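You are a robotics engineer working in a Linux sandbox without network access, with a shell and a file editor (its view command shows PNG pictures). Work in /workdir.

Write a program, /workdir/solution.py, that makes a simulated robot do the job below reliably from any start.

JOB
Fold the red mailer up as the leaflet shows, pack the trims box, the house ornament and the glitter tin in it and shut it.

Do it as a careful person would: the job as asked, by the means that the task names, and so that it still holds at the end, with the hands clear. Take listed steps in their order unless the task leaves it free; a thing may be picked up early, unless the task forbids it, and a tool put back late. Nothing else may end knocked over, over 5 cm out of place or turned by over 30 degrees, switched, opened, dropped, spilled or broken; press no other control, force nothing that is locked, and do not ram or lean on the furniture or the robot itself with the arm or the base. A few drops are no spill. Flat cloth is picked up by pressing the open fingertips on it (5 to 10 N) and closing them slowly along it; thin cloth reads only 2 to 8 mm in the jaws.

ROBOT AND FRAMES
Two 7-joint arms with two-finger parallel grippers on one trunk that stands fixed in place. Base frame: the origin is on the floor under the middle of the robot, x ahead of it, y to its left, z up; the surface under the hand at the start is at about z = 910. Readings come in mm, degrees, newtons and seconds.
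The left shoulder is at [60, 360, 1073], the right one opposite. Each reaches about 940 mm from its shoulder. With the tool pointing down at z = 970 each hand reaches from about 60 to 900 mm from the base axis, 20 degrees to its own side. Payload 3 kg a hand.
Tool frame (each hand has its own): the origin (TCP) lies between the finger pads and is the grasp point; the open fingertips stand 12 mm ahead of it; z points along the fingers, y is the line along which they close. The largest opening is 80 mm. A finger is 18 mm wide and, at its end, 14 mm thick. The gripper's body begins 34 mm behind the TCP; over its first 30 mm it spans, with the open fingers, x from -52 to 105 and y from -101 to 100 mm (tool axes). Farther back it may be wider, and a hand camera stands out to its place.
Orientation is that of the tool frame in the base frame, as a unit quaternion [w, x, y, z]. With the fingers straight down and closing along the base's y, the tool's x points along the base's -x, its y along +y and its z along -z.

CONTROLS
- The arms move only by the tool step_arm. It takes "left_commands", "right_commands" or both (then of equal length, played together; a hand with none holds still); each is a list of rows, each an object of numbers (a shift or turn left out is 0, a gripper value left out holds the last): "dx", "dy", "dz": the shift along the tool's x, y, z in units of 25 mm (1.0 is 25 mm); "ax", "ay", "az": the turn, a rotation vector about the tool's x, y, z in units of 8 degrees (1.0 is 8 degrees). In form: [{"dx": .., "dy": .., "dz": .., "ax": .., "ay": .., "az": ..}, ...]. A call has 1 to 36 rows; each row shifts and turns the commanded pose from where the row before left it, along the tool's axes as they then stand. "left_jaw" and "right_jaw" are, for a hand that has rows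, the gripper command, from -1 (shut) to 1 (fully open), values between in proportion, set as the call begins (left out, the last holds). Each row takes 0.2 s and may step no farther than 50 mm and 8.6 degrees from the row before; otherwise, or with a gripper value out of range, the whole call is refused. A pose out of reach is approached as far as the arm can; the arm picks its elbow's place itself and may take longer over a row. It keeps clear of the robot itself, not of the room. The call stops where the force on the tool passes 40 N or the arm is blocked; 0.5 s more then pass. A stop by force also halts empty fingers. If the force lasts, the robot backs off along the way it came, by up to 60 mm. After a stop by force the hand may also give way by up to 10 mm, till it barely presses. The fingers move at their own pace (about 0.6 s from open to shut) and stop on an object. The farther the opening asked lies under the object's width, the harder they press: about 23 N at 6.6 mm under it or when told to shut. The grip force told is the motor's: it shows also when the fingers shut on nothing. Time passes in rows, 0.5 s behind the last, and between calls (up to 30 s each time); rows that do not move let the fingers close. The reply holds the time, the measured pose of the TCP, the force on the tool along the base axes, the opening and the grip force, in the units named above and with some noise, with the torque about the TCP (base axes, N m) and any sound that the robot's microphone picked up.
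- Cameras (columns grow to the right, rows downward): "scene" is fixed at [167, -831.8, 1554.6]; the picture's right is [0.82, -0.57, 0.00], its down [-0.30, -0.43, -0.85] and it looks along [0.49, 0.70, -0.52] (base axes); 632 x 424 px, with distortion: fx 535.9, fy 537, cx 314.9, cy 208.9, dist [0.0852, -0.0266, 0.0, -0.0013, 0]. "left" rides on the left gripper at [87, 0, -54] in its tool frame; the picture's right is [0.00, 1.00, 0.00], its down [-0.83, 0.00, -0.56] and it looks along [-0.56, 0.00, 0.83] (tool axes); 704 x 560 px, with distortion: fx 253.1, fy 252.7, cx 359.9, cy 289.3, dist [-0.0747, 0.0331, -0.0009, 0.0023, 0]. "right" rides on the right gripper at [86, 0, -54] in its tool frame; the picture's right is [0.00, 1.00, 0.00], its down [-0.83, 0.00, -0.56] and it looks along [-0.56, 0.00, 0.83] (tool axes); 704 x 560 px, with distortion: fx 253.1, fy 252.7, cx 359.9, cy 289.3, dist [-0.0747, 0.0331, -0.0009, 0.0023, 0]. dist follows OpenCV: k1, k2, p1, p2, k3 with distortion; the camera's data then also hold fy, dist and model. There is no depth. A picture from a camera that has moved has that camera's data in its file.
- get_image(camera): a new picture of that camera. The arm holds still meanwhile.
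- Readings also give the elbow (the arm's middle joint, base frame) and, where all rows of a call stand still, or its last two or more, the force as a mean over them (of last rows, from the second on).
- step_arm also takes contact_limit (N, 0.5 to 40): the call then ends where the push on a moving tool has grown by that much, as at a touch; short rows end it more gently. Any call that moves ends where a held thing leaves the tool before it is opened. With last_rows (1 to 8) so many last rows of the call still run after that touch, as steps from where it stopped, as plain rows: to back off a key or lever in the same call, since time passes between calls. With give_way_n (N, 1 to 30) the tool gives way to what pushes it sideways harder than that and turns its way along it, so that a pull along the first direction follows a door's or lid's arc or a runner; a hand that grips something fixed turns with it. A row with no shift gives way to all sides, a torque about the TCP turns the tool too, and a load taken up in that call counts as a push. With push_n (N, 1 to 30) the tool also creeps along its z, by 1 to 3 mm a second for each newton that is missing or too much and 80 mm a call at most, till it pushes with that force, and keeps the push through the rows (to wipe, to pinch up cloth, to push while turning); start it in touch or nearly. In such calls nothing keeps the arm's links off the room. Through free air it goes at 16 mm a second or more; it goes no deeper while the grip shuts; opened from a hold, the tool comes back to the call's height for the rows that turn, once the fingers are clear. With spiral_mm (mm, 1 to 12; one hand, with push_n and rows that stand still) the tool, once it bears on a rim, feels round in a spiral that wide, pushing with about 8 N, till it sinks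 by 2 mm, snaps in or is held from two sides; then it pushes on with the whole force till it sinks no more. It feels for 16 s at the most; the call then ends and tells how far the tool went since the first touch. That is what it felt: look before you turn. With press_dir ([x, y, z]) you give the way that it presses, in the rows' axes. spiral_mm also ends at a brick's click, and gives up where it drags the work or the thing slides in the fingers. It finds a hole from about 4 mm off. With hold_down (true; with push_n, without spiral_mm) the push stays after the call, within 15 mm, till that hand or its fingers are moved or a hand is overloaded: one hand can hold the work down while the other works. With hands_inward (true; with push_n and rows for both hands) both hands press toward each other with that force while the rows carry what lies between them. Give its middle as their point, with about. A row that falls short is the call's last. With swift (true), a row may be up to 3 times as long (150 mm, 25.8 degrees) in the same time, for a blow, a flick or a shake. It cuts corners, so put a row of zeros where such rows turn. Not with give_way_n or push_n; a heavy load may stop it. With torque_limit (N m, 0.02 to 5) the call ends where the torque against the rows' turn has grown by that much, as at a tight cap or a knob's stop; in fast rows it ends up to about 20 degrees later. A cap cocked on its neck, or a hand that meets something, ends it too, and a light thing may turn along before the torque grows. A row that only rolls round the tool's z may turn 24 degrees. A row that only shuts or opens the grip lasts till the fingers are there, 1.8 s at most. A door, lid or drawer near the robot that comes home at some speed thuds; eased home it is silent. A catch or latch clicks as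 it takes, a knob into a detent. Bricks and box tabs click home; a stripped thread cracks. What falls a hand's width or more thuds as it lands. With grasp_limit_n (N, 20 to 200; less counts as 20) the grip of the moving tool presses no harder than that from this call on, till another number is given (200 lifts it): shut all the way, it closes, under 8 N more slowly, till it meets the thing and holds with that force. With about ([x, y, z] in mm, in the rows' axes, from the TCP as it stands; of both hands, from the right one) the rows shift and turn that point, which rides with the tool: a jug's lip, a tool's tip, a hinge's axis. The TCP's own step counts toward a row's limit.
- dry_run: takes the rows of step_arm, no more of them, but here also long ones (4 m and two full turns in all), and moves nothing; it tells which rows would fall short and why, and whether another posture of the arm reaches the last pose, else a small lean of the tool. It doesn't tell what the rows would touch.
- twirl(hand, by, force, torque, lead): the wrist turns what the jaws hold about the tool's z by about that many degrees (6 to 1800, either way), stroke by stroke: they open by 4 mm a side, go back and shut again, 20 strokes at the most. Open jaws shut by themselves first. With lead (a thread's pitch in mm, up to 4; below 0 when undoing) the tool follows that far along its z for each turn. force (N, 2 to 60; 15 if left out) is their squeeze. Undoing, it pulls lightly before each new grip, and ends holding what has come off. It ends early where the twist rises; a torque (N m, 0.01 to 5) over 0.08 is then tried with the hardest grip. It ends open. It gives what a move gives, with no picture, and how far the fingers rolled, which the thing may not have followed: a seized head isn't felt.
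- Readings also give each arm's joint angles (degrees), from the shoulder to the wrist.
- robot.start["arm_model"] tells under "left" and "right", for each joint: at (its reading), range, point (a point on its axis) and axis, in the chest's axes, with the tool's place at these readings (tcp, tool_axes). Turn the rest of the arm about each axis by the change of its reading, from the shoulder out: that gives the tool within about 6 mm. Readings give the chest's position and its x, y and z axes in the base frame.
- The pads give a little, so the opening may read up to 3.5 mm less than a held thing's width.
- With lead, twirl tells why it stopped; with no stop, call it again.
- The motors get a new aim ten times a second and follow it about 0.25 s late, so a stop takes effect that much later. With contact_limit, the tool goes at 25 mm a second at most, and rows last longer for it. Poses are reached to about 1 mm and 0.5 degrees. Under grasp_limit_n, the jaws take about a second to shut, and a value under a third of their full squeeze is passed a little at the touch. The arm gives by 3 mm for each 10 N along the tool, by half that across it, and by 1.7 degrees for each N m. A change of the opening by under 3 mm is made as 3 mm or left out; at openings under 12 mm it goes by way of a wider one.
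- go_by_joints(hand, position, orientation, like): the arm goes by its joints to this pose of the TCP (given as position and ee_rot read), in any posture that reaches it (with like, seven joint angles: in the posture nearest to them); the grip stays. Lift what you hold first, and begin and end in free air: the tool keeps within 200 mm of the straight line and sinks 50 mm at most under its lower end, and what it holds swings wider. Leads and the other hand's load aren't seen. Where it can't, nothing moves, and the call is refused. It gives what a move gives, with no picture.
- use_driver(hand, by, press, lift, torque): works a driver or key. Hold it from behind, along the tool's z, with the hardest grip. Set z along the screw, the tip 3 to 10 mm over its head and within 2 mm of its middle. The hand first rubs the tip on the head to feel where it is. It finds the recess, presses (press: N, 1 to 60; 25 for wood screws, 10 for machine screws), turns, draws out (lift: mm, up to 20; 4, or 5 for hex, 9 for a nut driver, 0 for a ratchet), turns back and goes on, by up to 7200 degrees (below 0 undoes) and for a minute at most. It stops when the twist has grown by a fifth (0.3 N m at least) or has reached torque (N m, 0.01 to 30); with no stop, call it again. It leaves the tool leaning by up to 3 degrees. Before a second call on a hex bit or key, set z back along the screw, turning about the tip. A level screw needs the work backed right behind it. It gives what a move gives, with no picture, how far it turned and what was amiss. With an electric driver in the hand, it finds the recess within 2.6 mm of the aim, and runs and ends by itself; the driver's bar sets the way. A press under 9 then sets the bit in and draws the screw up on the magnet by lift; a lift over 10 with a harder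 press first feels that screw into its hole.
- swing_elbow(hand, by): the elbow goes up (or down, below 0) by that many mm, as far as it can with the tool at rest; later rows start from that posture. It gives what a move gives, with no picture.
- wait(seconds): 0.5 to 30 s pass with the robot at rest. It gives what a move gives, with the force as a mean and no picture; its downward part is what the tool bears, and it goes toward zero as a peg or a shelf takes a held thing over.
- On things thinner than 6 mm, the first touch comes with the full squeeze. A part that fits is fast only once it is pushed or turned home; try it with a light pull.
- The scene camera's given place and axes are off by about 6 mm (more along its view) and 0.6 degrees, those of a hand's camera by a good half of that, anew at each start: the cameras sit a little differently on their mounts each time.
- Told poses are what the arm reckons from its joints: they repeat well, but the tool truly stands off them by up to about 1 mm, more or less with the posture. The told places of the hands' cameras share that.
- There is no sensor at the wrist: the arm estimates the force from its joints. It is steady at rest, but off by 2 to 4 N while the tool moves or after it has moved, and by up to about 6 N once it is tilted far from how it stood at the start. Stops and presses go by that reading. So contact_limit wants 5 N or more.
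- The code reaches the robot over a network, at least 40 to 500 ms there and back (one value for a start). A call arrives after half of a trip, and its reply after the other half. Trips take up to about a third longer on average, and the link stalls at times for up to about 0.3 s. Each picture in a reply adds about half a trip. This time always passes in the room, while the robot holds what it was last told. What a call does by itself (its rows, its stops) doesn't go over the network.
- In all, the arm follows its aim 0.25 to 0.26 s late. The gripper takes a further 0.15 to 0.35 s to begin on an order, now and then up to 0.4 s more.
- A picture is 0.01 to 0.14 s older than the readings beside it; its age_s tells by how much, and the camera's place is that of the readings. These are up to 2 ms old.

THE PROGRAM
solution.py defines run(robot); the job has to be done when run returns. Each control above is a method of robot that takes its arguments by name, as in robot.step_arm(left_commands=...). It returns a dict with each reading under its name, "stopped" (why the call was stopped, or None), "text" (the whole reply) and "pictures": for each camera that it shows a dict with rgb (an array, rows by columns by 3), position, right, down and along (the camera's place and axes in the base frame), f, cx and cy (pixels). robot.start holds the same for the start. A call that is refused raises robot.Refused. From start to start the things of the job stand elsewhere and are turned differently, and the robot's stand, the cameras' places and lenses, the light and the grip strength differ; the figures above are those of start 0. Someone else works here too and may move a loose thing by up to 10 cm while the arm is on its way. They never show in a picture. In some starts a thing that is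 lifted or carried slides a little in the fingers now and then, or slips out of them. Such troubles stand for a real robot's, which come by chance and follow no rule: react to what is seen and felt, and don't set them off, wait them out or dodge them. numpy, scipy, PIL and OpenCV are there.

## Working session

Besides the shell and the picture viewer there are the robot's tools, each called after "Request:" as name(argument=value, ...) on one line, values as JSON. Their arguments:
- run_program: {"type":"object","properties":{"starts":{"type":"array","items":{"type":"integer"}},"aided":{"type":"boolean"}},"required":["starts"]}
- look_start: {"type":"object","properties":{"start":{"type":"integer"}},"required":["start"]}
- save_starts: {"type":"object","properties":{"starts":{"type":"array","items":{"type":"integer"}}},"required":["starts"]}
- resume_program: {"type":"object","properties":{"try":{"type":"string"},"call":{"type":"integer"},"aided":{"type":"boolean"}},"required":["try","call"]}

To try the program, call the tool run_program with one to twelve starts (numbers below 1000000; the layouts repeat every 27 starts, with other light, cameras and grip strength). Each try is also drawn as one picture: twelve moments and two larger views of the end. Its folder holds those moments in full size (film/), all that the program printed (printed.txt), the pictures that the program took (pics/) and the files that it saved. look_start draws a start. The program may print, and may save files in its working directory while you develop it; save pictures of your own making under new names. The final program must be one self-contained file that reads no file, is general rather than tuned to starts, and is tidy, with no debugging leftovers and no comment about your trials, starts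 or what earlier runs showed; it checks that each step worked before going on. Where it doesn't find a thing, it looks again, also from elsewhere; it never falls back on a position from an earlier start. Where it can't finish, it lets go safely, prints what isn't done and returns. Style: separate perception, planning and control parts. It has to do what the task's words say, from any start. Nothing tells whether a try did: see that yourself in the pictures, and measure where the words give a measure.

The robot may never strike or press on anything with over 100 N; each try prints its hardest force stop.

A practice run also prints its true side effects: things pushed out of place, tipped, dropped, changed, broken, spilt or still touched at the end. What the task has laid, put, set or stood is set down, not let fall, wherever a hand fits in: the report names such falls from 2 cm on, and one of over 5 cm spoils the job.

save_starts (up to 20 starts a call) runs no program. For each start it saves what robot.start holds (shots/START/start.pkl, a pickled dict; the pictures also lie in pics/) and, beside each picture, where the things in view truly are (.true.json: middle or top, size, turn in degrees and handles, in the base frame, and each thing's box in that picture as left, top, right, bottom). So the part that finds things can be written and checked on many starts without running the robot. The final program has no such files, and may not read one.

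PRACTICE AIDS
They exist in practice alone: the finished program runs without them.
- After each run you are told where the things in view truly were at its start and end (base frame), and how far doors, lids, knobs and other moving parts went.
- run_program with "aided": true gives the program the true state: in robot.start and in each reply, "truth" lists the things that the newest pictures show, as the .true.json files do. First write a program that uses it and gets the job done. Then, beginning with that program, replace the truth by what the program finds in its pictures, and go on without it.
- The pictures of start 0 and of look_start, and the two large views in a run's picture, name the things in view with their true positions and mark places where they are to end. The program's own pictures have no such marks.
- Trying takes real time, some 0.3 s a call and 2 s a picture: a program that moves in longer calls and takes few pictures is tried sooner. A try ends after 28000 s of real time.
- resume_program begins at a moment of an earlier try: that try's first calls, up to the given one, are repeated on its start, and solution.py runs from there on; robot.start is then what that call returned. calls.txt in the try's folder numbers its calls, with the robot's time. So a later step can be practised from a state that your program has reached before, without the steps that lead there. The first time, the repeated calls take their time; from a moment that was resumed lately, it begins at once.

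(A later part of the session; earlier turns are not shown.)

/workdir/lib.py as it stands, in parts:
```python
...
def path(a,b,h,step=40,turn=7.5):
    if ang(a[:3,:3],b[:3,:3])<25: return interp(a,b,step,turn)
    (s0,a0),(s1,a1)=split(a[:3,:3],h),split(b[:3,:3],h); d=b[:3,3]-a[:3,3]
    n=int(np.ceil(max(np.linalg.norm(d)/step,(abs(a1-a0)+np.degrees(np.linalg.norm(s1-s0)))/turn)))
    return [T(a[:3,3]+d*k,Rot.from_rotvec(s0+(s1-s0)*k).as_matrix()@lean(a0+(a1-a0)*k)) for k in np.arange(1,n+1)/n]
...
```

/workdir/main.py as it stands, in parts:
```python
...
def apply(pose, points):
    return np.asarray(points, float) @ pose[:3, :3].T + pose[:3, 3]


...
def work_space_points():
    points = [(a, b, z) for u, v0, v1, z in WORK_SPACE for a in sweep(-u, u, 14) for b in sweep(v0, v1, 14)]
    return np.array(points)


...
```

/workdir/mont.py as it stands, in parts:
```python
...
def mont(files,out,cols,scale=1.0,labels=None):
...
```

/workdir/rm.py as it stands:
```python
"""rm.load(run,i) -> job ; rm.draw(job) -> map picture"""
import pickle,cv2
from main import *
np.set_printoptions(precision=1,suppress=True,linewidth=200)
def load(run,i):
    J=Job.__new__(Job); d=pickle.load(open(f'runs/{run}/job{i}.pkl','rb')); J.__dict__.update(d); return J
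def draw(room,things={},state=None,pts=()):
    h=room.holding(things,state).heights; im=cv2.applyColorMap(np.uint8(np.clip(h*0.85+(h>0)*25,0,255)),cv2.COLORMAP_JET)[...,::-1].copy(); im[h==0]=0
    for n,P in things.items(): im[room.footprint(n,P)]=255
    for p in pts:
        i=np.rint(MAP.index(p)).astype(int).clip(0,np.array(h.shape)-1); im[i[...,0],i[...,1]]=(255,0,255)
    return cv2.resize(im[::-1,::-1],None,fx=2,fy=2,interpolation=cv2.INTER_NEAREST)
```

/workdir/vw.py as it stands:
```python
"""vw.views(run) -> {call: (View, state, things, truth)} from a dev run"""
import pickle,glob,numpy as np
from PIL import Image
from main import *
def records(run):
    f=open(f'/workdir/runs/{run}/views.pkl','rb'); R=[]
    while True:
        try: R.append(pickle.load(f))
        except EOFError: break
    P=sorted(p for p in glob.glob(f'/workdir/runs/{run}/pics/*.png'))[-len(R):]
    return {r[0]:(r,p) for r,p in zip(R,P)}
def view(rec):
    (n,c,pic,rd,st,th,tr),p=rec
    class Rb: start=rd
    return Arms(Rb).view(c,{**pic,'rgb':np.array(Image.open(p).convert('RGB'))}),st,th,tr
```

```bash
cd /workdir && python - <<'E'
import rm,mont,cv2
from main import *
I=[]
for r in ['133_start77','133_start83','133_start73']:
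    J=rm.load(r,1); im=rm.draw(J.room,J.world.things,J.world.state,[apply(J.work_pose,work_space_points()[::3])]); I.append(im[...,::-1].copy())
mont.mont(I,'m1.png',3,0.95)
E
sed -n 8,47p runs/133_start73/log.txt | grep "slide\|MOVED red" | cut -c1-135;  python - <<'E'
import sys; sys.path.insert(0,'/workdir')
import vw
R=vw.records('133_start73')
print([(n,r[1][0],[tuple(int(a) for a in [*t['centre'][:2],t['yaw']]) for t in r[6] if 'tablet' in t['name']]) for n,(r,p) in R.items() if n<125])
E
```

```text
  .#46 t=71 lay_out>slide:2063 r p[534 151 984] F[0 0 0] w30.0 g0 l p[832 249 986] F[ 1 -2  0] w29.8 g0  | [ 36  32  15  87 -12  63  15
 #48 check slide>check_place:1731 0.88 [ 0.6  0.7 -0.2]
  .#50 t=73 lay_out>slide:2067 r p[534 151 930] F[-2  1 -1] w30.0 g0 l p[832 249 932] F[ 0 -1  2] w29.8 g0  | [ 36  36  14  89 -13  57 
  .#51 t=74 lay_out>slide:2068 r p[535 151 925] F[0 0 1] w30.0 g0 l p[833 248 927] F[ 4 -1  2] w29.7 g0  | [ 36  36  14  90 -13  56  16
  .#52 t=75 lay_out>slide:2069 r p[541 150 925] F[-1 -1  0] w30.0 g0 l p[827 249 927] F[2 0 3] w30.0 g1  | [ 36  37  14  88 -13  57  16
  .#54 MOVED red mailer [ 687  215  911 -141] -> [ 568  185  911 -106    0] since 52
  .#54 t=83 lay_out>slide:2070 r p[471 -23 924] F[-1  1  2] w30.0 g0 l p[614 242 928] F[ 1 -1  6] w29.5 g0  | [ 19   9  20 132  -8  38 
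  .#56 MOVED red mailer [ 568  185  911 -106] -> [575 200 911 -99   0] since 54
  .#56 t=85 lay_out>slide:2070 r p[506 -14 924] F[-6 -3  7] w30.0 g0 l p[609 269 928] F[ 3 -1  6] w29.5 g0  | [ 18  14  20 125 -10  40 
  .#57 t=86 lay_out>slide:2072 r p[507 -16 929] F[-2 -2  0] w30.0 g0 l p[610 271 932] F[ 1 -1  2] w29.8 g0  | [ 18  14  20 125 -10  40 
  .#59 t=87 lay_out>slide:2074 r p[506 -15 984] F[0 0 0] w30.0 g0 l p[611 271 988] F[ 2 -1  0] w29.8 g0  | [ 17   8  22 123  -6  47 -48
  .#66 t=97 lay_out>slide:2063 r p[595  36 984] F[ 0 -1  1] w30.0 g0 l p[526 344 984] F[ 0 -1  0] w29.8 g0  | [ 22  27  16  95  -6  61 
 #68 check slide>check_place:1731 0.89 [ 0.3  0.2 -0.1]
  .#69 t=99 lay_out>slide:2067 r p[596  36 929] F[ 0 -1 -1] w30.0 g0 l p[526 344 930] F[1 0 2] w29.8 g0  | [ 24  31  14  97  -6  55 -42
  .#70 t=100 lay_out>slide:2068 r p[597  36 925] F[1 0 0] w30.0 g0 l p[527 344 925] F[0 0 4] w29.7 g0  | [ 24  31  14  97  -6  54 -42] 
  .#71 t=101 lay_out>slide:2069 r p[594  41 925] F[ 0 -1  1] w30.1 g0 l p[530 339 924] F[1 2 3] w30.0 g1  | [ 25  31  14  97  -6  54 -4
  .#73 MOVED red mailer [576 200 911 -99] -> [550 139 911 -90   0] since 71
  .#73 t=106 lay_out>slide:2070 r p[592 -14 925] F[ 0 -4  1] w30.1 g0 l p[485 270 924] F[-1  1  3] w29.8 g0  | [ 20  26  14 105  -7  52
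  .#74 t=107 lay_out>slide:2072 r p[592 -15 931] F[-1 -2 -1] w30.0 g0 l p[483 272 929] F[ 0 -2  1] w29.8 g0  | [ 20  26  14 105  -6  52
  .#75 t=108 lay_out>slide:2074 r p[593 -16 985] F[ 1  0 -1] w30.0 g0 l p[483 272 984] F[ 0 -1  0] w29.8 g0  | [ 19  21  15 103  -5  59
[(3, 'r', [(620, 410, -66), (635, 470, -78)]), (4, 'l', [(620, 410, -66), (635, 470, -78)]), (7, 'r', [(620, 410, -66), (635, 470, -78)]), (8, 'l', [(620, 410, -66), (635, 470, -78)]), (11, 'r', [(620, 410, -66), (635, 470, -78), (620, 530, -90)]), (12, 'l', [(620, 410, -66), (635, 470, -78), (620, 530, -90)]), (13, 's', [(620, 410, -66), (635, 470, -78), (620, 530, -90)]), (16, 'r', [(620, 410, -66), (635, 470, -78), (620, 530, -90)]), (19, 'r', [(620, 410, -66), (635, 470, -78), (620, 530, -90)]), (25, 'r', []), (39, 'r', []), (42, 'r', [(620, 410, -66), (635, 470, -78)]), (43, 'l', [(620, 410, -66), (635, 470, -78)]), (47, 'r', []), (48, 'l', []), (62, 'r', []), (63, 'l', []), (67, 'r', [(549, 437, -101)]), (68, 'l', [(549, 437, -101)]), (78, 'r', []), (79, 'l', []), (85, 'r', [(546, 437, -106)]), (86, 'l', [(546, 437, -106)]), (96, 'l', []), (120, 'r', [(546, 437, -106)]), (121, 'l', [(546, 437, -106)])]
```

View /workdir/m1.png

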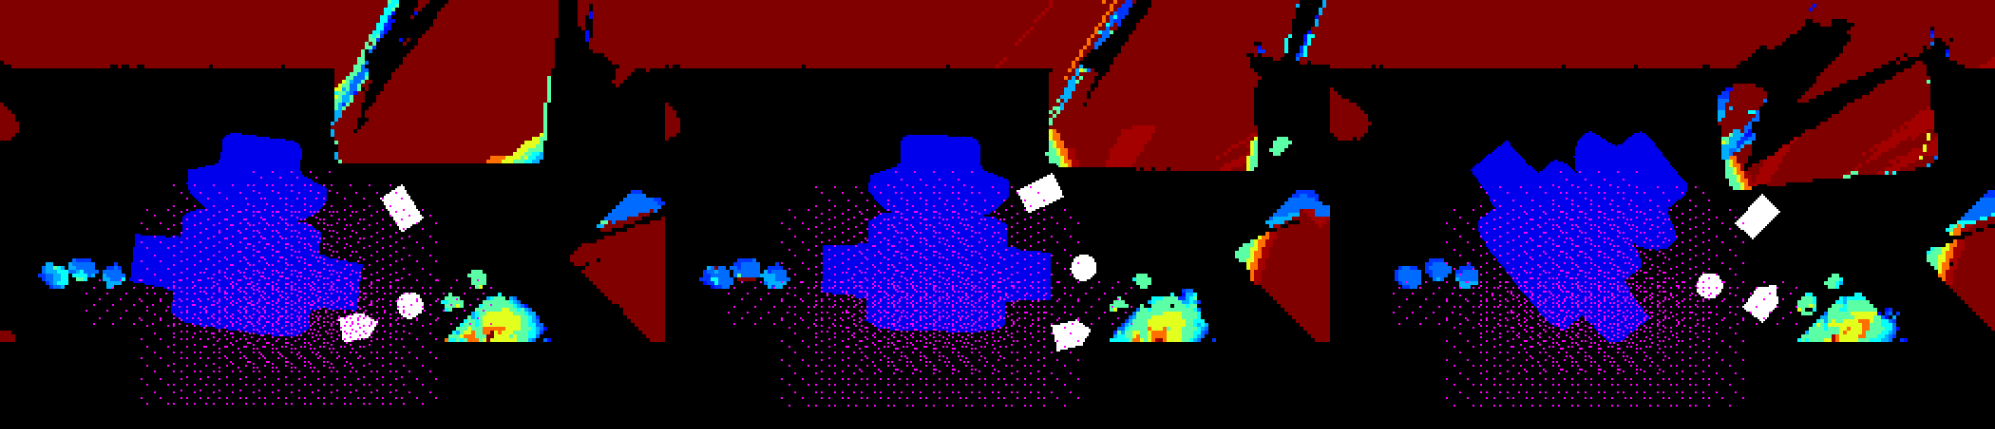

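```bash
cd /workdir && ls src && wc -l src/*.py && cat src/p4_room.py
```

```text
p1_model.py
p2_see.py
p3_things.py
p3_world.py
p4_poses.py
p4_room.py
p5_control.py
p6_job.py
p7_fold.py
p8_run.py
   223 src/p1_model.py
   283 src/p2_see.py
   265 src/p3_things.py
   133 src/p3_world.py
   196 src/p4_poses.py
   348 src/p4_room.py
   212 src/p5_control.py
   415 src/p6_job.py
   419 src/p7_fold.py
    11 src/p8_run.py
  2505 total


# =================================================================================================
# Planning: room for the work, for sliding the blank and for moving the things
# =================================================================================================

EDGE_TO_BASE = 93.0                              # leaves the front wall's rim out over the edge
BLANK_MIDDLE = np.array([0, 55.0, 0])
SHOULDERS = {hand: np.array([60, -360 * side, 1073]) for hand, side in SIDES.items()}
WORK_SPACE = (                                   # (u, v, v, z): what the folding needs, from z up
    (242, -58, 58, 0), (176, -78, 78, 0), (148, -124, 205, 0), (86, -124, 290, 0),
    (425, -30, 60, 65), (310, -200, 210, 65), (240, -200, 260, 65))


def hand_points(opening):
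    points = np.vstack([wire_points(part, 5) for part in hand_parts(opening)])
    return points[np.unique(np.round(points / (9, 9, 12)), axis=0, return_index=True)[1]]


def forearm_points(hand, poses):
    """For each tool pose, points under the forearm. It meets the wrist beside the tool's axis, and
    bulges along the axis of that joint toward the other arm."""
    def unit(vectors):
        return vectors / np.linalg.norm(vectors, axis=1, keepdims=True)

    side, poses = SIDES[hand], np.array(poses)
    wrists, fingers = poses[:, :3] @ (0, 0, -WRIST, 1), poses[:, :3, 2]
    to_elbow = unit(apply(turn("z", -4 * side), unit((SHOULDERS[hand] - wrists) * (1, 1, 0))) + (0, 0, 0.6))
    axes = unit(np.cross(fingers, to_elbow))
    joints = wrists + 88 * np.cross(axes, fingers)
    return np.stack([joints + to_elbow * along + axes * aside * side - (0, 0, 45 - 15 * (aside in (-45, bulge)))
                     for along, bulge in ((-35, 110), (0, 122), (40, 115), (80, 100), (120, 80))
                     for aside in np.linspace(-45, bulge, 6)], 1)


def thing_points(name):
    """Points all over a thing's footprint."""
    return wire_points(np.array([(x, y, 0) for x, y in THINGS[name][::len(THINGS[name]) // 6 + 1]]), 7)


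def work_space_points():
    points = [(a, b, z) for u, v0, v1, z in WORK_SPACE for a in sweep(-u, u, 14) for b in sweep(v0, v1, 14)]
    return np.array(points)


class Room:
    """The counter with its front edge and the heights of what stands on it."""

    def __init__(self, heights, z, edge):
        self.z, self.edge = z, edge
        self.heights = np.where(self.inland(MAP.points(z)) > 24, heights, 0)
        self.distances = np.array([ndimage.distance_transform_edt(self.heights <= level) for level in LEVELS])

    def inland(self, points):
        """How far points lie behind the counter's edge."""
        return points[..., 0] - self.edge[0] - self.edge[1] * points[..., 1]

    def edge_pose(self, y, inland):
        """The pose of a mailer that faces the edge from that far behind it."""
        return flat_pose(self.edge[0] + self.edge[1] * y + inland, y, self.z, -90 - bearing(1, self.edge[1]))

    def handy_pose(self, y):
        """Where along the counter's depth the hands work best on the mailer, once it need not stand out."""
        return self.edge_pose(y, np.clip(560 - self.edge[0], 66, 110))

    def footprint(self, name, pose):
        return MAP.cover([apply(pose, [(x, y, 0) for x, y in THINGS[name]])])

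    def without(self, things):
        """The room with the things, and their blurred borders in the map, taken out."""
        heights = self.heights.copy()
        for name, pose in things.items():
            heights[ndimage.distance_transform_edt(~self.footprint(name, pose)) * MAP.cell < 22] = 0
        return Room(heights, self.z, self.edge)

    def holding(self, things, state=None):
        """The room with the things, and the mailer in that state, put in."""
        heights = self.heights.copy()
        for name, pose in things.items():
            heights = np.maximum(heights, self.footprint(name, pose) * THING_HEIGHT)
        for pose, (*_, outline) in zip(panel_poses(state) if state else [], PANELS.values()):
            points = apply(pose, [(u, v, CARD) for u, v in outline])
            heights = np.maximum(heights, MAP.cover([points]) * (points[:, 2].max() - self.z))
        return Room(heights, self.z, self.edge)

    def lowered(self, heights):
        """The room with nothing higher than in another map."""
        return Room(np.minimum(self.heights, heights), self.z, self.edge)

    def reserving(self, slide, work_pose, *places):
        """An empty room in which all that the blank's slide and the folding need stands high, and
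        so do the surroundings of the places."""
        outlines = [outline for pose in slide for outline in blank_outlines(pose)]
        outlines += [apply(place, [(130 * cos(a), 130 * sin(a), 0) for a in range(0, 360, 30)]) for place in places]
        outlines += [apply(work_pose, corners((-u, u), (v0, v1), (0,)))[[0, 1, 3, 2]]
                     for u, v0, v1, z in WORK_SPACE if z < 30]
        return Room(ndimage.binary_dilation(MAP.cover(outlines), iterations=3) * 500, self.z, self.edge)

    def gaps(self, points):
        """For each point, the level distance to the nearest thing that reaches up to it."""
        level = np.maximum(np.searchsorted(LEVELS, points[..., 2] - self.z) - 1, 0)
        cell = np.clip(np.rint(MAP.index(points)).astype(int), 0, np.array(self.heights.shape) - 1)
        return self.distances[level, cell[..., 0], cell[..., 1]] * MAP.cell

    def clearance(self, poses, points):
        """The least gap round points that ride on each of the poses."""
        poses = np.array(poses)
        return self.gaps(points @ poses[:, :3, :3].transpose(0, 2, 1) + poses[:, None, :3, 3]).min(1)

    def arm_clearance(self, hand, poses, points):
        """The same for poses of a hand, with its forearm."""
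        return np.minimum(self.clearance(poses, points), self.gaps(forearm_points(hand, poses)).min(1))


def open_box(pose):
    """The state of the mailer at the pose when it is ready to be packed."""
    folds = {name: 90.0 * (name not in ("lid", "tuck") and "wing" not in name) for name in CREASES}
    return {**folds, "x": pose[0, 3], "y": pose[1, 3], "z": pose[2, 3], "yaw": yaw_of(pose)}


def strain(hand, pose):
    """How awkward a tool pose is for the arm: 0 if easy, over 1 if likely out of its reach."""
    arm = apply(pose, (0, 0, -WRIST)) - SHOULDERS[hand]
    azimuth = (lean_and_azimuth(pose, hand)[1] - bearing(arm[0], arm[1])) * -SIDES[hand]
    stretch = np.linalg.norm(arm) + 0.2 * max(arm[2] - 80, 0)
    return max(0, (stretch - 700) / 85, (380 - stretch) / 100, (abs(azimuth - 100) - 115) / 40)


def risen(hand, pose, height):
    """The pose that much higher. An outstretched arm gets there by swinging up from its shoulder."""
    arm = apply(raised(pose, height), (0, 0, -WRIST)) - SHOULDERS[hand]
    if np.linalg.norm(arm) < 720:
        return raised(pose, height)
    return turn("y", -bearing(arm[0], height), SHOULDERS[hand]) @ pose


def choose_work_pose(room, inland=EDGE_TO_BASE):
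    """Where along the counter's edge the folding has the most room."""
    points = work_space_points()

    def cost(y):
        return np.log1p(np.exp(-room.gaps(apply(room.edge_pose(y, inland), points)) / 10).sum()) + abs(y - 70) / 100

    return room.edge_pose(min(range(0, 201, 5), key=cost), inland)


def plan_slide(room, start, goal):
    """The poses through which the flat blank is best slid, on the counter and clear of the rest."""
    rim = np.column_stack([RIMS.points, np.zeros(len(RIMS.points))])[RIMS.cut][::3]
    a, b = apply(start, BLANK_MIDDLE), apply(goal, BLANK_MIDDLE)
    swing = wrap(yaw_of(goal) - yaw_of(start))
    shares = sweep(0, 1, 1 / max(np.linalg.norm(b - a) / 12, abs(swing) / 3, 3))
    best = (np.inf, None)
    for bulge in itertools.product(range(-90, 91, 15), range(-120, 121, 20), (0,)):
        middles = a + np.outer(shares, b - a) + np.outer(np.minimum(1.5 * sin(180 * shares), 1), bulge)
        poses = [flat_pose(*middle, yaw_of(start) + swing * share) @ shift(*-BLANK_MIDDLE)
                 for middle, share in zip(middles, shares)]
        cost = (np.maximum(20 - room.clearance(poses, rim), 0) ** 2).mean() + np.linalg.norm(bulge) / 8
        cost += (np.maximum(85 - room.inland(middles), 0) ** 2 + np.maximum(middles[:, 0] - 640, 0) ** 2 / 60).mean()
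        best = min(best, (cost, poses), key=lambda pair: pair[0])
    return best[1]


NOTCHES = (((144.3, -55.4), (1, -1)), ((144.3, 55.4), (1, 1)), ((82.3, 220.9), (1, 1)))
NOTCH_OPENING = 30.0


def notch_pose(notch, side, azimuth, lean, gap):
    """One finger in an inner corner of the blank, that far from both rims and leaning over the card.
    The other rests on the card and so keeps it just off the counter, on which it would stick."""
    corner, out = np.array(NOTCHES[notch]) * (side, 1)
    along_x, along_y = np.sign(out @ downward(azimuth)[:2, :2])
    axes = downward(azimuth, -lean * along_x, 2.7 * along_y)
    return placed((*(corner + out * gap), CARD - 1.4), axes,
                  (-along_x * HALF_FINGER, along_y * NOTCH_OPENING / 2, TIP))


def plan_strokes(room, path):
    """Ways to begin a slide with the blank caged between two fingers in opposite notches, the best
    first: (how many poses of the path it gets through, hand: (notch, side, azimuth, lean))."""
    points = hand_points(NOTCH_OPENING)
    options = {hand: [] for hand in SIDES}
    for hand, *hold in itertools.product(SIDES, range(3), (1, -1), range(0, 360, 90), (0, 20)):
        poses = np.array(path) @ notch_pose(*hold, 0)
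        cost = np.maximum([max(strain(hand, pose), strain(hand, raised(pose, 50))) for pose in poses],
                          1.2 - room.clearance(poses, points) / 25)
        wrists = poses[:, 1] @ (0, 0, -WRIST / 2, 1)
        options[hand].append((hold, np.maximum.accumulate(cost), wrists))
    ways = []
    for (left, left_cost, left_y), (right, right_cost, right_y) in itertools.product(options["left"], options["right"]):
        if left[1] != right[1] and (left[0] == 0) != (right[0] == 0):
            crossing = np.maximum.accumulate(1 - (left_y - right_y - 60) / 120)
            cost = np.max([left_cost, right_cost, crossing], 0)
            count = np.count_nonzero(cost < 1)
            if count > 2:
                facing = sum(abs(wrap(yaw_of(path[count // 2]) + hold[2] - 180)) for hold in (left, right))
                merit = count / len(path) + 0.5 * (count == len(path)) - 0.3 * cost[count - 1] - facing / 2000
                merit -= 0.03 * (left[0] + right[0]) + (left[3] + right[3]) / 130
                ways.append((merit, count, {"left": left, "right": right}))
    return [way[1:] for way in sorted(ways, key=lambda way: -way[0])]


GRASP_OPENING = 70.0


def plain_grasp(name, azimuth):
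    """The grasp, in the thing's frame, with which it can be put into the box."""
    return placed((0, -5 * (name == "house ornament"), 5), downward(azimuth, 7 if SLOTS[name] else 3), (0, 0, TIP))


def grasp_choices(name, plain):
    """(cost, grasp in the thing's frame) of the plain grasps, or of all."""
    round_thing = name == "glitter tin"
    for end in range(0, 360, 15) if round_thing else (-90, 90):
        yield 0.0, plain_grasp(name, end)
        skews = (0,) if round_thing else (0, -12, 12, -24, 24)
        for skew, pitch, roll in [] if plain else itertools.product(skews, (0, -15, 20, 35), (0, -8, 8)):
            height = 2 + HALF_FINGER * abs(sin(pitch)) + (GRASP_OPENING / 2 + FINGER) * abs(sin(roll))
            point = (0, -5 * (name == "house ornament"), height)
            yield (0.1 + abs(skew) / 40 + abs(pitch) / 120 + abs(roll) / 14,
                   placed(point, downward(end + skew, pitch, roll), (0, 0, TIP)))


def way_down(pose):
    """The poses through which the hand comes down to a grasp or a release."""
    return [raised(backed(pose, 50), 45), raised(backed(pose, 20), 12), pose]


def awkwardness(room, hand, pose, points):
    """The cost of working in a pose, from its strain and its clearance; over 3 it is no option."""
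    poses = way_down(pose)
    worst, gap = max(strain(hand, each) for each in poses), room.arm_clearance(hand, poses, points).min()
    return np.inf if worst > 1.15 or gap < 5 else worst ** 2 + max(30 - gap, 0) ** 2 / 350


def ranked(ways, most):
    """Of ways (cost, ...), those that cost less than that, the cheapest first."""
    return sorted((way for way in ways if way[0] < most), key=lambda way: way[0])


def plan_grasps(room, name, pose, plain):
    """(cost, hand, grasp in the thing's frame) of the grasps that have room."""
    points = hand_points(GRASP_OPENING)
    return ranked([(cost + awkwardness(room, hand, pose @ grasp, points) + abs(wrap(yaw_of(pose @ grasp) - 180)) / 600
                    + max(side * (pose[1, 3] - 120) + 60, 0) / 250, hand, grasp)
                   for cost, grasp in grasp_choices(name, plain)
                   for hand, side in SIDES.items() if side * (pose[1, 3] - 70) < (170 if plain else 260)], 3)


def thinned(grasps, pose):
    """The best grasp of each hand from each side."""
    best = {}
    for cost, hand, grasp in grasps:
        best.setdefault((hand, round(yaw_of(pose @ grasp) / 60) % 6), (cost, hand, grasp))
    return list(best.values())


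def pushing_hands():
    """(cost, pose) of shut hands whose fingers reach along x to the origin, just off the counter."""
    points = hand_points(0)
    for azimuth, lean, lean_to in itertools.product(range(0, 360, 90), (0, 15, 30, 42), range(0, 360, 90)):
        pose = turn("z", lean_to) @ turn("y", lean) @ downward(azimuth - lean_to) @ shift(z=-TIP)
        fingers = apply(pose, points[points[:, 2] > -5])
        pose = shift(-fingers[:, 0].max(), 0, 4 - fingers[:, 2].min()) @ pose
        if (lean or not lean_to) and apply(pose, points[points[:, 2] < -30])[:, 2].min() > 3 + 19 * (lean_to == 0):
            yield lean / 100 + 0.2 * abs(sin(azimuth)), pose


def plan_pushes(room, name, pose):
    """(cost, hand, its poses, the thing's last pose) of pushes with the shut fingers, straight or
    round a bend, after which the thing can be taken. It turns till it lies flat against them."""
    hand, points, foot = "right" if pose[1, 3] < 150 else "left", hand_points(0), thing_points(name)
    ways = []
    for face, slant, bend in itertools.product(range(0, 360, 90), (0, -20, 20), (0, 0.3, -0.3, 0.6, -0.6)):
        if bend * slant < 0 or bend and name == "glitter tin":
            continue
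        contact = turn("z", face) @ shift(x=apply(turn("z", -face), foot)[:, 0].min())
        step = turn("z", bend * 7) @ shift(x=14) @ turn("z", bend * 7)
        track = np.array([pose @ contact @ turn("z", slant) @ np.linalg.matrix_power(step, k) for k in range(13)])
        passed = [each @ turn("z", -slant * max(1 - k / 4, 0)) @ inverse(contact) for k, each in enumerate(track)]
        track[0] = track[0] @ shift(x=-8)
        gaps = room.clearance(passed, foot)
        hands = ranked([(cost + awkwardness(room, hand, track[0] @ touch, points), touch)
                        for cost, touch in pushing_hands()], 3.5)
        for count in (3, 5, 7, 10, 13):
            end = passed[count - 1]
            if gaps[:count].min() < min(gaps[0], 8) or gaps[count - 1] < 8 or room.inland(end[:3, 3]) < 70:
                break
            strokes = [(cost, list(track[:count] @ touch)) for cost, touch in hands]
            strokes = ranked([(cost + awkwardness(room, hand, poses[-1], points), poses) for cost, poses in strokes
                              if room.arm_clearance(hand, poses, points).min() >= 5], 6)
            for grasp_cost, *_ in plan_grasps(room, name, end, False)[:1] if strokes else ():
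                ways += [(cost + 2 * grasp_cost + count / 10 + abs(bend) + abs(slant) / 50, hand, poses, end)
                         for cost, poses in strokes[:2]]
    return ranked(ways, np.inf)


def plan_topples(room, name, pose, height):
    """(cost, hand, its poses) of pushes that tip over a thing that stands on an edge, along the pose's x."""
    hand, points = "right" if pose[1, 3] < 150 else "left", hand_points(0)
    ways = []
    for face, (cost, touch) in itertools.product((90, -90), pushing_hands()):
        poses = [pose @ turn("z", face) @ shift(x, 0, 0.7 * height) @ touch for x in sweep(-17, 0.3 * height, 8)]
        bed = room.clearance([pose @ turn("z", face) @ shift(x=height / 2 + 9) @ turn("z", 90)], thing_points(name))[0]
        cost += sum(awkwardness(room, hand, each, points) for each in (poses[0], poses[-1])) + max(25 - bed, 0) / 10
        ways += [(cost, hand, poses)] * int(bed > 0)
    return ranked(ways, 7)


def plan_parking(room, later, taken, name, pose, hand, grasp):
    """(cost, pose) of the places to set a thing down in. room: as it is now; later: as it will be
    when the thing is fetched; taken: a Room in which the places that have to stay free stand high."""
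    points, foot = hand_points(GRASP_OPENING), thing_points(name)
    spots = [room.edge_pose(y, inland) @ turn("z", yaw) for inland in range(60, 420, 20)
             for y in range(-420, 560, 20) for yaw in range(0, 360, 45)]
    gaps = np.minimum(taken.clearance(spots, foot), room.clearance(spots, foot) - 8)
    ways = []
    for spot, gap in zip(spots, gaps):
        if gap > 8 and abs(wrap(yaw_of(spot @ grasp) - yaw_of(pose @ grasp))) < 120 and strain(hand, spot @ grasp) < 1:
            cost = awkwardness(room, hand, spot @ grasp, points)
            if cost < 3:
                cost += min(3 + room.inland(spot[:3, 3]) / 150,
                            *(awkwardness(later, hand, spot @ plain_grasp(name, end), points) for end in (-90, 90)))
                ways.append((cost + max(30 - gap, 0) / 25 + np.linalg.norm(spot[:2, 3] - pose[:2, 3]) / 400, spot))
    return ranked(ways, np.inf)


def plan_routes(room, hand, start, end, points, detours, loaded):
    """(cost, poses) of ways from start to end, straight or by a detour where the hand turns.
    A load might slip, so it is kept low and away from the counter's edge."""
    def cost(marks):
        poses = np.array([pose for a, b in zip(marks, marks[1:]) for pose in between(a, b, hand, 25, 12)])
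        risk = (poses[:, 2, 3] - room.z - 20) / 500 + np.maximum(65 - room.inland(poses[:, :3, 3]), 0) / 130
        close = np.maximum(22 - room.arm_clearance(hand, poses, points), 0) ** 2 / 40
        return (close + loaded * risk).sum() + 20 * max(0, max(strain(hand, mark) for mark in marks[1:]) - 0.9)

    def leg(a, b):
        """Up as far as it takes, over and down."""
        arcs = {lift: [raised(mark, max(min(a[2, 3], b[2, 3]) + lift - mark[2, 3], 0)) for mark in (a, b)] + [b]
                for lift in (0, 35, 70, 110, 160, 220)}
        return ranked([(cost([a, *arc]) + lift / 100, arc) for lift, arc in arcs.items()], np.inf)[0]

    ways = [leg(start, end)]
    for detour in detours:
        come, turned = make_pose(detour, start), make_pose(detour, end)
        (first_cost, first), (last_cost, last) = leg(start, come), leg(turned, end)
        ways.append((first_cost + cost([come, turned]) + last_cost + 1 - loaded, first + [turned] + last))
    return ranked(ways, np.inf)
```

```bash
cd /workdir && cat src/p3_things.py && cat rm.py
```

```text
def top_colours(name, x, y):
    """How a thing that lies on the dark counter looks from above, at these places on it."""
    white = (225, 225, 225)
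    if name == "trims box":
        layers = [(True, (55, 105, 65)), ((y > -10) & (np.abs(x) < (32 - y) * 0.345), white),
                  ((np.abs(x) < 19) & (np.abs(y + 24.5) < 4), (105, 145, 115))]
    elif name == "house ornament":
        column, row = np.abs(np.abs(x) - 13.7) < 7, np.abs(wrap(y - 3, 28.3)) < 7
        layers = [(True, (70, 70, 75)), (column | row, (125, 125, 125)), (column & row, white),
                  ((np.abs(x) < 5.5) & (y < -12), (150, 55, 60)),
                  ((np.abs(x) < 5.5) & (np.abs(y - 8) < 5.5), (215, 185, 100))]
    else:
        radius, angle = np.hypot(x, y), np.abs(wrap(bearing(x, y), 60))
        out, aside = radius * cos(angle), radius * sin(angle)
        twigs = (aside < 4) & ((np.abs(out - aside - 9) < 1) | (np.abs(out - aside - 13) < 0.7))
        layers = [(True, (55, 85, 160)), ((radius < 18) & ((aside < 0.9) | twigs), white)]
    colours = np.full((*x.shape, 3), 50, np.float32)
    for where, colour in layers:
        colours[where & (depth_in(THINGS[name], x, y) > 0)] = colour
    return colours


def depth_in(outline, x, y):
    """How far places lie inside a convex, counter-clockwise outline."""
    outline = np.array(outline, float)
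    sides = np.roll(outline, -1, 0) - outline
    sides /= np.linalg.norm(sides, axis=1, keepdims=True)
    return np.min([dx * (y - b) - dy * (x - a) for (a, b), (dx, dy) in zip(outline, sides)], 0)


def features(rgb):
    """Brightness and, weighted more, two colour differences."""
    return (rgb @ np.array([[0.33, 1.5, -0.5], [0.33, -1.5, -0.5], [0.33, 0, 1]])).astype(np.float32)


def detail(view, points, state):
    """How many pixels of the view a square mm of a level face at the points fills."""
    to_eye = view.pose(state)[:3, 3] - points
    return view.focal.prod() * np.maximum(to_eye[..., 2], 0) / np.linalg.norm(to_eye, axis=-1) ** 3


def in_sight(view, points, state):
    """Which points neither the robot nor the mailer hides."""
    eye = view.pose(state)[:3, 3]
    clear = RIMS.depths(panel_poses(state), eye, points - eye) > 1
    return clear & (sample(view.shown, view.project(points, state)) > 0.99)


def search_things(views, state, names, grid, z):
    """Looks for the things' tops at that height. Gives the likeliest poses of each thing's foot."""
    points, blend, weights = grid.points(z), 0, 1e-9
    for view in views:
        pixels = view.project(points, state)
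        weight = (sample(view.shown, pixels) * detail(view, points, state) ** 2)[..., None]
        blend, weights = blend + weight * sample(view.rgb, pixels), weights + weight
    seen = cv2.GaussianBlur(features(blend / weights), (0, 0), 2 / grid.cell)
    patch = Grid((-16 * grid.cell, 17 * grid.cell), (-16 * grid.cell, 17 * grid.cell), grid.cell)
    found = {}
    for name in names:
        yaws, scores = np.arange(0, 60 if name == "glitter tin" else 360, 12), []
        for yaw in yaws:
            x, y, _ = np.moveaxis(apply(turn("z", -yaw), patch.points(0)), -1, 0)
            pattern = cv2.GaussianBlur(features(top_colours(name, x, y)), (0, 0), 2 / grid.cell)
            mask = np.float32(depth_in(THINGS[name], x, y) > -7)
            pattern = (pattern - pattern[mask > 0].mean(0)) * mask[..., None]
            sums, squares = (cv2.filter2D(image, -1, mask) for image in (seen, seen ** 2))
            spread = np.sqrt(np.maximum(squares - sums ** 2 / mask.sum(), 0).sum(-1) + 100 * mask.sum())
            match = sum(cv2.filter2D(seen[..., k], -1, pattern[..., k]) for k in range(3))
            scores.append(match / spread / np.linalg.norm(pattern))
        best = np.max(scores, 0)
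        peaks = np.argwhere(best == ndimage.maximum_filter(best, int(30 / grid.cell)))
        peaks = peaks[np.argsort(-best[tuple(peaks.T)])[:3]]
        found[name] = [flat_pose(*grid.place(peak), z - THING_HEIGHT,
                                 yaws[np.argmax([score[tuple(peak)] for score in scores])]) for peak in peaks]
    return found


def fit_thing(views, state, name, pose, spread=(10, 10, 0, 0, 0, 15)):
    """Fits a thing's pose to the views, as freely as the spread (three shifts, three turns) says.
    Gives the pose and how well its top matches, from 0 to 1."""
    grid = Grid((-42, 42.1), (-42, 42.1), 0.5)
    inside = depth_in(THINGS[name], grid.x, grid.y)[::3, ::3] > 2
    points = grid.points(THING_HEIGHT)[::3, ::3][inside]
    pattern = cv2.GaussianBlur(features(top_colours(name, grid.x, grid.y)), (0, 0), 2.4)[::3, ::3][inside]

    def standard(values, use):
        """Without the even slope that glare adds, and of unit spread."""
        ramps = points[use] / 20
        values = values - ramps @ np.linalg.lstsq(ramps, values, rcond=None)[0]
        return values.ravel() / np.sqrt((values ** 2).sum(1).mean() + 25)

    def moved(change):
        values = [change.get(k, 0.0) for k in range(6)]
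        return pose @ make_pose(values[:3], Rotation.from_rotvec(values[3:], True).as_matrix())

    def pairs(change):
        for view, use in usable:
            pixels = view.project(apply(moved(change), points[use]), state)
            yield standard(features(sample(view.rgb, pixels)), use), standard(pattern[use], use)

    def misses(change):
        return np.concatenate([seen - wanted for seen, wanted in pairs(change)])

    usable = [(view, in_sight(view, apply(pose, points), state)) for view in views]
    usable = [(view, use) for view, use in usable if use.mean() > 0.5]
    sharpness = [detail(view, pose[:3, 3], state) * use.mean() ** 4 for view, use in usable]
    usable = [pair for pair, sharp in zip(usable, sharpness) if sharp > max(sharpness) / 3]
    if not usable:
        return pose, 0.0
    spread = {k: value for k, value in enumerate(spread) if value}
    change = prior = dict.fromkeys(spread, 0.0)
    for _ in range(9):
        change, _ = solve(misses, change, prior, spread, 1.5, nudge=0.4)
    return moved(change), max(np.corrcoef(*pair)[0, 1] for pair in pairs(change))


def body_points(name):
    return np.array([(x, y, z) for x, y in THINGS[name] for z in (0, THING_HEIGHT)], float)


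def rests(name):
    """The poses in which a fallen thing can lie over the origin: face down, or on an edge along x."""
    outline = np.array(THINGS[name], float)
    yield turn("y", 180, (0, 0, THING_HEIGHT / 2))
    for a, b in list(zip(outline, np.roll(outline, -1, 0)))[:1 if name == "glitter tin" else 3]:
        pose = turn("x", 90) @ turn("z", -bearing(*(b - a)))
        points = apply(pose, body_points(name))
        yield shift(*-(points.min(0) + points.max(0) * (1, 1, 0)) / (2, 2, 1)) @ pose


def colour_mask(view, name):
    """The pixels that may show a thing from any side: those of its own colour, and white ones."""
    r, g, b = cv2.split(view.rgb)
    white = (view.rgb.min(-1) > 1.7 * np.median(view.rgb.min(-1)[view.red < 0.5])) & (view.red < 0.5)
    tint = {"trims box": (g - np.maximum(r, b)) / (g + 12), "glitter tin": (b - np.maximum(r, g)) / (b + 12)}
    own = tint[name] > 0.16 if name in tint else white
    return [cv2.morphologyEx(np.uint8(mask * view.shown), cv2.MORPH_CLOSE, np.ones((5, 5)))
            for mask in (own, own | white)]


def search_fallen(views, state, name, ways):
    """Looks for a thing by its colour and its silhouettes alone, as it rests in one of these ways. Gives
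    how well they match, from 0 to 1, the level pose under it and how it rests on that."""
    z = state["z"]
    masks, body = [colour_mask(view, name) for view in views], body_points(name)

    def match(place, rest):
        scores = []
        for view, (own, mask) in zip(views, masks):
            pixels = view.project(apply(flat_pose(*place[:2], z, place[2]) @ rest, body), state)
            if sample(view.shown, pixels).mean() > 0.8:
                corner = np.maximum(pixels.min(0).astype(int) - 8, 0)
                window = tuple(map(slice, corner[::-1], pixels.max(0).astype(int)[::-1] + 9))
                inside = cv2.fillConvexPoly(np.zeros_like(mask[window]),
                                            cv2.convexHull(np.int32((pixels - corner) * 8)), 1, shift=3)
                near = cv2.dilate(inside, np.ones((11, 11)))
                union = (inside * view.shown[window] + (near - inside) * mask[window]).sum()
                scores.append((inside & mask[window]).sum() / union * min(3 * own[window][inside > 0].mean(), 1))
        return sum(scores) / (len(scores) + 0.1)

    guesses = []
    for view, (own, _) in zip(views, masks):
        _, _, blobs, middles = cv2.connectedComponentsWithStats(own)
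        eye, rays = view.pose(state)[:3, 3], view.rays(middles[1:], state)
        for area, ray in zip(blobs[1:, cv2.CC_STAT_AREA], rays):
            distance = (z + 20 - eye[2]) / min(ray[2], -0.01)
            if distance < 700 and 500 < area * distance ** 2 / view.focal.prod() < 9000:
                guesses += [((*(eye + ray * distance)[:2], yaw), rest) for yaw in range(0, 360, 30) for rest in ways]
    best = (0.0, None, None)
    for place, rest in sorted(guesses, key=lambda guess: -match(*guess))[:12]:
        for step in (12, 8, 6, 4, 3, 2, 1.5, 1):
            place = max((place + step * np.array(way) for way in itertools.product((0, -1, 1), repeat=3)),
                        key=lambda option: match(option, rest))
        best = max(best, (match(place, rest), flat_pose(*place[:2], z, place[2]), rest), key=lambda fit: fit[0])
    return best


def bare_counter(view, state):
    """Which pixels have the colour of the counter round the mailer, and which are also smooth."""
    ring = apply(mailer_pose(state), [(280 * cos(a), 70 + 260 * sin(a), 0) for a in range(0, 360, 3)])
    ring = view.project(ring, state)
    colours = sample(view.rgb, ring)[sample(view.shown, ring) > 0.99]
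    if len(colours) < 15:
        return np.zeros((2, *view.shown.shape), np.float32)
    level = colours.mean(1)
    relative = (view.rgb + 10) / (np.median(colours[level <= np.percentile(level, 70)], 0) + 10)
    plain = (relative.max(-1) < 1.9) & (np.ptp(relative, axis=-1) < 0.22 * relative.mean(-1))
    shade = np.log(relative.mean(-1))
    rough = np.abs(cv2.GaussianBlur(shade, (0, 0), 0.8) - cv2.GaussianBlur(shade, (0, 0), 3))
    smooth = cv2.GaussianBlur(rough, (0, 0), 3) < 0.02
    return np.float32([plain * view.shown, (plain & smooth) * view.shown])


def find_counter_edge(views, state):
    """The counter's front edge as (x at y = 0, x per y), or None. Seen from over the counter it is
    a long line of change, with bare counter behind it, that keeps its place from view to view."""
    grid = Grid((200, 760), (-400, 520), 2.0)
    slopes = np.arange(-0.06, 0.061, 0.003)
    lines = 0
    for view in views:
        pixels = grid.pixels(view, state["z"], state)
        colours = np.log(cv2.GaussianBlur(sample(view.rgb, pixels), (7, 1), 0) + 15)
        change = np.minimum(np.linalg.norm(np.gradient(colours, axis=0), axis=-1), 0.2)
        blank = cv2.dilate(sample(view.red, pixels), np.ones((9, 9))) > 0.5
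        plain = sample(bare_counter(view, state)[0], pixels)
        foreign = sample(view.shown, pixels) * (1 - plain) * ~blank
        behind = np.roll(cv2.blur(plain, (1, 9)), -8, 0) * (1 - np.roll(cv2.blur(foreign, (1, 61)), -34, 0)) ** 2
        change *= (sample(view.shown, pixels) > 0.99) & ~blank & (grid.x < view.pose(state)[0, 3] - 10)
        change *= behind * np.minimum(detail(view, grid.points(state["z"]), state), 0.5)
        shears = [np.array([[1, 0, 0], [k, 1, k * grid.corner[1] / grid.cell]]) for k in slopes]
        sums = np.array([cv2.warpAffine(change, shear, change.shape[::-1],
                                        flags=cv2.WARP_INVERSE_MAP + cv2.INTER_LINEAR).sum(1) for shear in shears])
        lines = lines + np.sqrt(np.maximum(sums - ndimage.median_filter(sums, (1, 15)), 0) + 0.5) - np.sqrt(0.5)
    k, row = np.unravel_index(lines[:, 2:-2].argmax(), lines[:, 2:-2].shape)
    peak = lines[k, row:row + 5]
    if peak.max() < 2:
        return None
    return grid.corner[0] + grid.cell * np.average(row + np.arange(5), weights=peak ** 2), slopes[k]


MAP = Grid((300, 1204), (-700, 700), 4.0)
LEVELS = np.array([3, 12, 24, 40, 60, 85, 110, 150, 200, 260])


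def carve_heights(views, state):
    """How high something may stand on each cell of the MAP: all that no view sees through to bare
    counter."""
    grid = Grid((302, 1200), (-698, 700), 2 * MAP.cell)
    points = np.array([grid.points(state["z"] + level) for level in LEVELS])
    open_ground, free = np.zeros(grid.x.shape, bool), np.zeros(points.shape[:-1], bool)
    for view in views:
        plain, smooth = bare_counter(view, state)
        pixels = view.project(points, state)
        open_ground |= sample(cv2.erode(plain, np.ones((3, 3))), pixels[0]) > 0.99
        free |= sample(smooth, pixels) > 0.99
        free[LEVELS > 100] |= sample(cv2.erode(plain, np.ones((7, 7))), pixels[LEVELS > 100]) > 0.99
    open_ground |= ndimage.binary_dilation(grid.cover(blank_outlines(mailer_pose(state))))
    heights = np.concatenate([[0], LEVELS[1:], [500]])[np.cumprod(~free, 0).sum(0)]
    return np.where(ndimage.binary_dilation(~open_ground), heights, 0.0).repeat(2, 0).repeat(2, 1)


def slope_heights(views, state, place):
    """The same where a printed face, such as the leaflet's, leans back behind a place. Two views
    show such a face alike only if it is taken to lie where it does."""
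    greys = [np.log(view.rgb.mean(-1) + 20) for view in views]
    prints = [(cv2.GaussianBlur(grey, (0, 0), 1.5) - cv2.GaussianBlur(grey, (0, 0), 6)) * view.shown
              for grey, view in zip(greys, views)]

    def likeness(y, height, face, pool):
        foot, skew, lean = face
        points = np.stack([foot + skew * (y - place[1]) + lean * height, y, state["z"] + height], -1)
        a, b = (sample(image, view.project(points, state)) for image, view in zip(prints, views))
        return pool(a * b) / np.sqrt((pool(a * a) + 1e-3) * (pool(b * b) + 1e-3))

    patch = np.meshgrid(place[1] + np.arange(-120, 121, 6), np.arange(10, 151, 5.0))
    face, steps = np.array([place[0] + 110, 0, 0.6]), np.array([7, 0.08, 0.16])
    for counts in ((13, 3, 2), (2, 2, 2), (2, 2, 2), (2, 2, 2)):
        options = face + steps * list(itertools.product(*(range(-count, count + 1) for count in counts)))
        face, steps = max(options, key=lambda option: likeness(*patch, option, np.mean)), steps / 2
    behind = MAP.x - face[0] - face[1] * (MAP.y - place[1])
    heights = np.maximum(behind, 0) / max(face[2], 0.1)
    alike = likeness(MAP.y, heights, face, partial(ndimage.gaussian_filter, sigma=24 / MAP.cell)) > 0.6
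    return np.where(alike & (behind > -20) & (likeness(*patch, face, np.mean) > 0.6), heights + 10, 500)
"""rm.load(run,i) -> job ; rm.draw(job) -> map picture"""
import pickle,cv2
from main import *
np.set_printoptions(precision=1,suppress=True,linewidth=200)
def load(run,i):
    J=Job.__new__(Job); d=pickle.load(open(f'runs/{run}/job{i}.pkl','rb')); J.__dict__.update(d); return J
def draw(room,things={},state=None,pts=()):
    h=room.holding(things,state).heights; im=cv2.applyColorMap(np.uint8(np.clip(h*0.85+(h>0)*25,0,255)),cv2.COLORMAP_JET)[...,::-1].copy(); im[h==0]=0
    for n,P in things.items(): im[room.footprint(n,P)]=255
    for p in pts:
        i=np.rint(MAP.index(p)).astype(int).clip(0,np.array(h.shape)-1); im[i[...,0],i[...,1]]=(255,0,255)
    return cv2.resize(im[::-1,::-1],None,fx=2,fy=2,interpolation=cv2.INTER_NEAREST)
```

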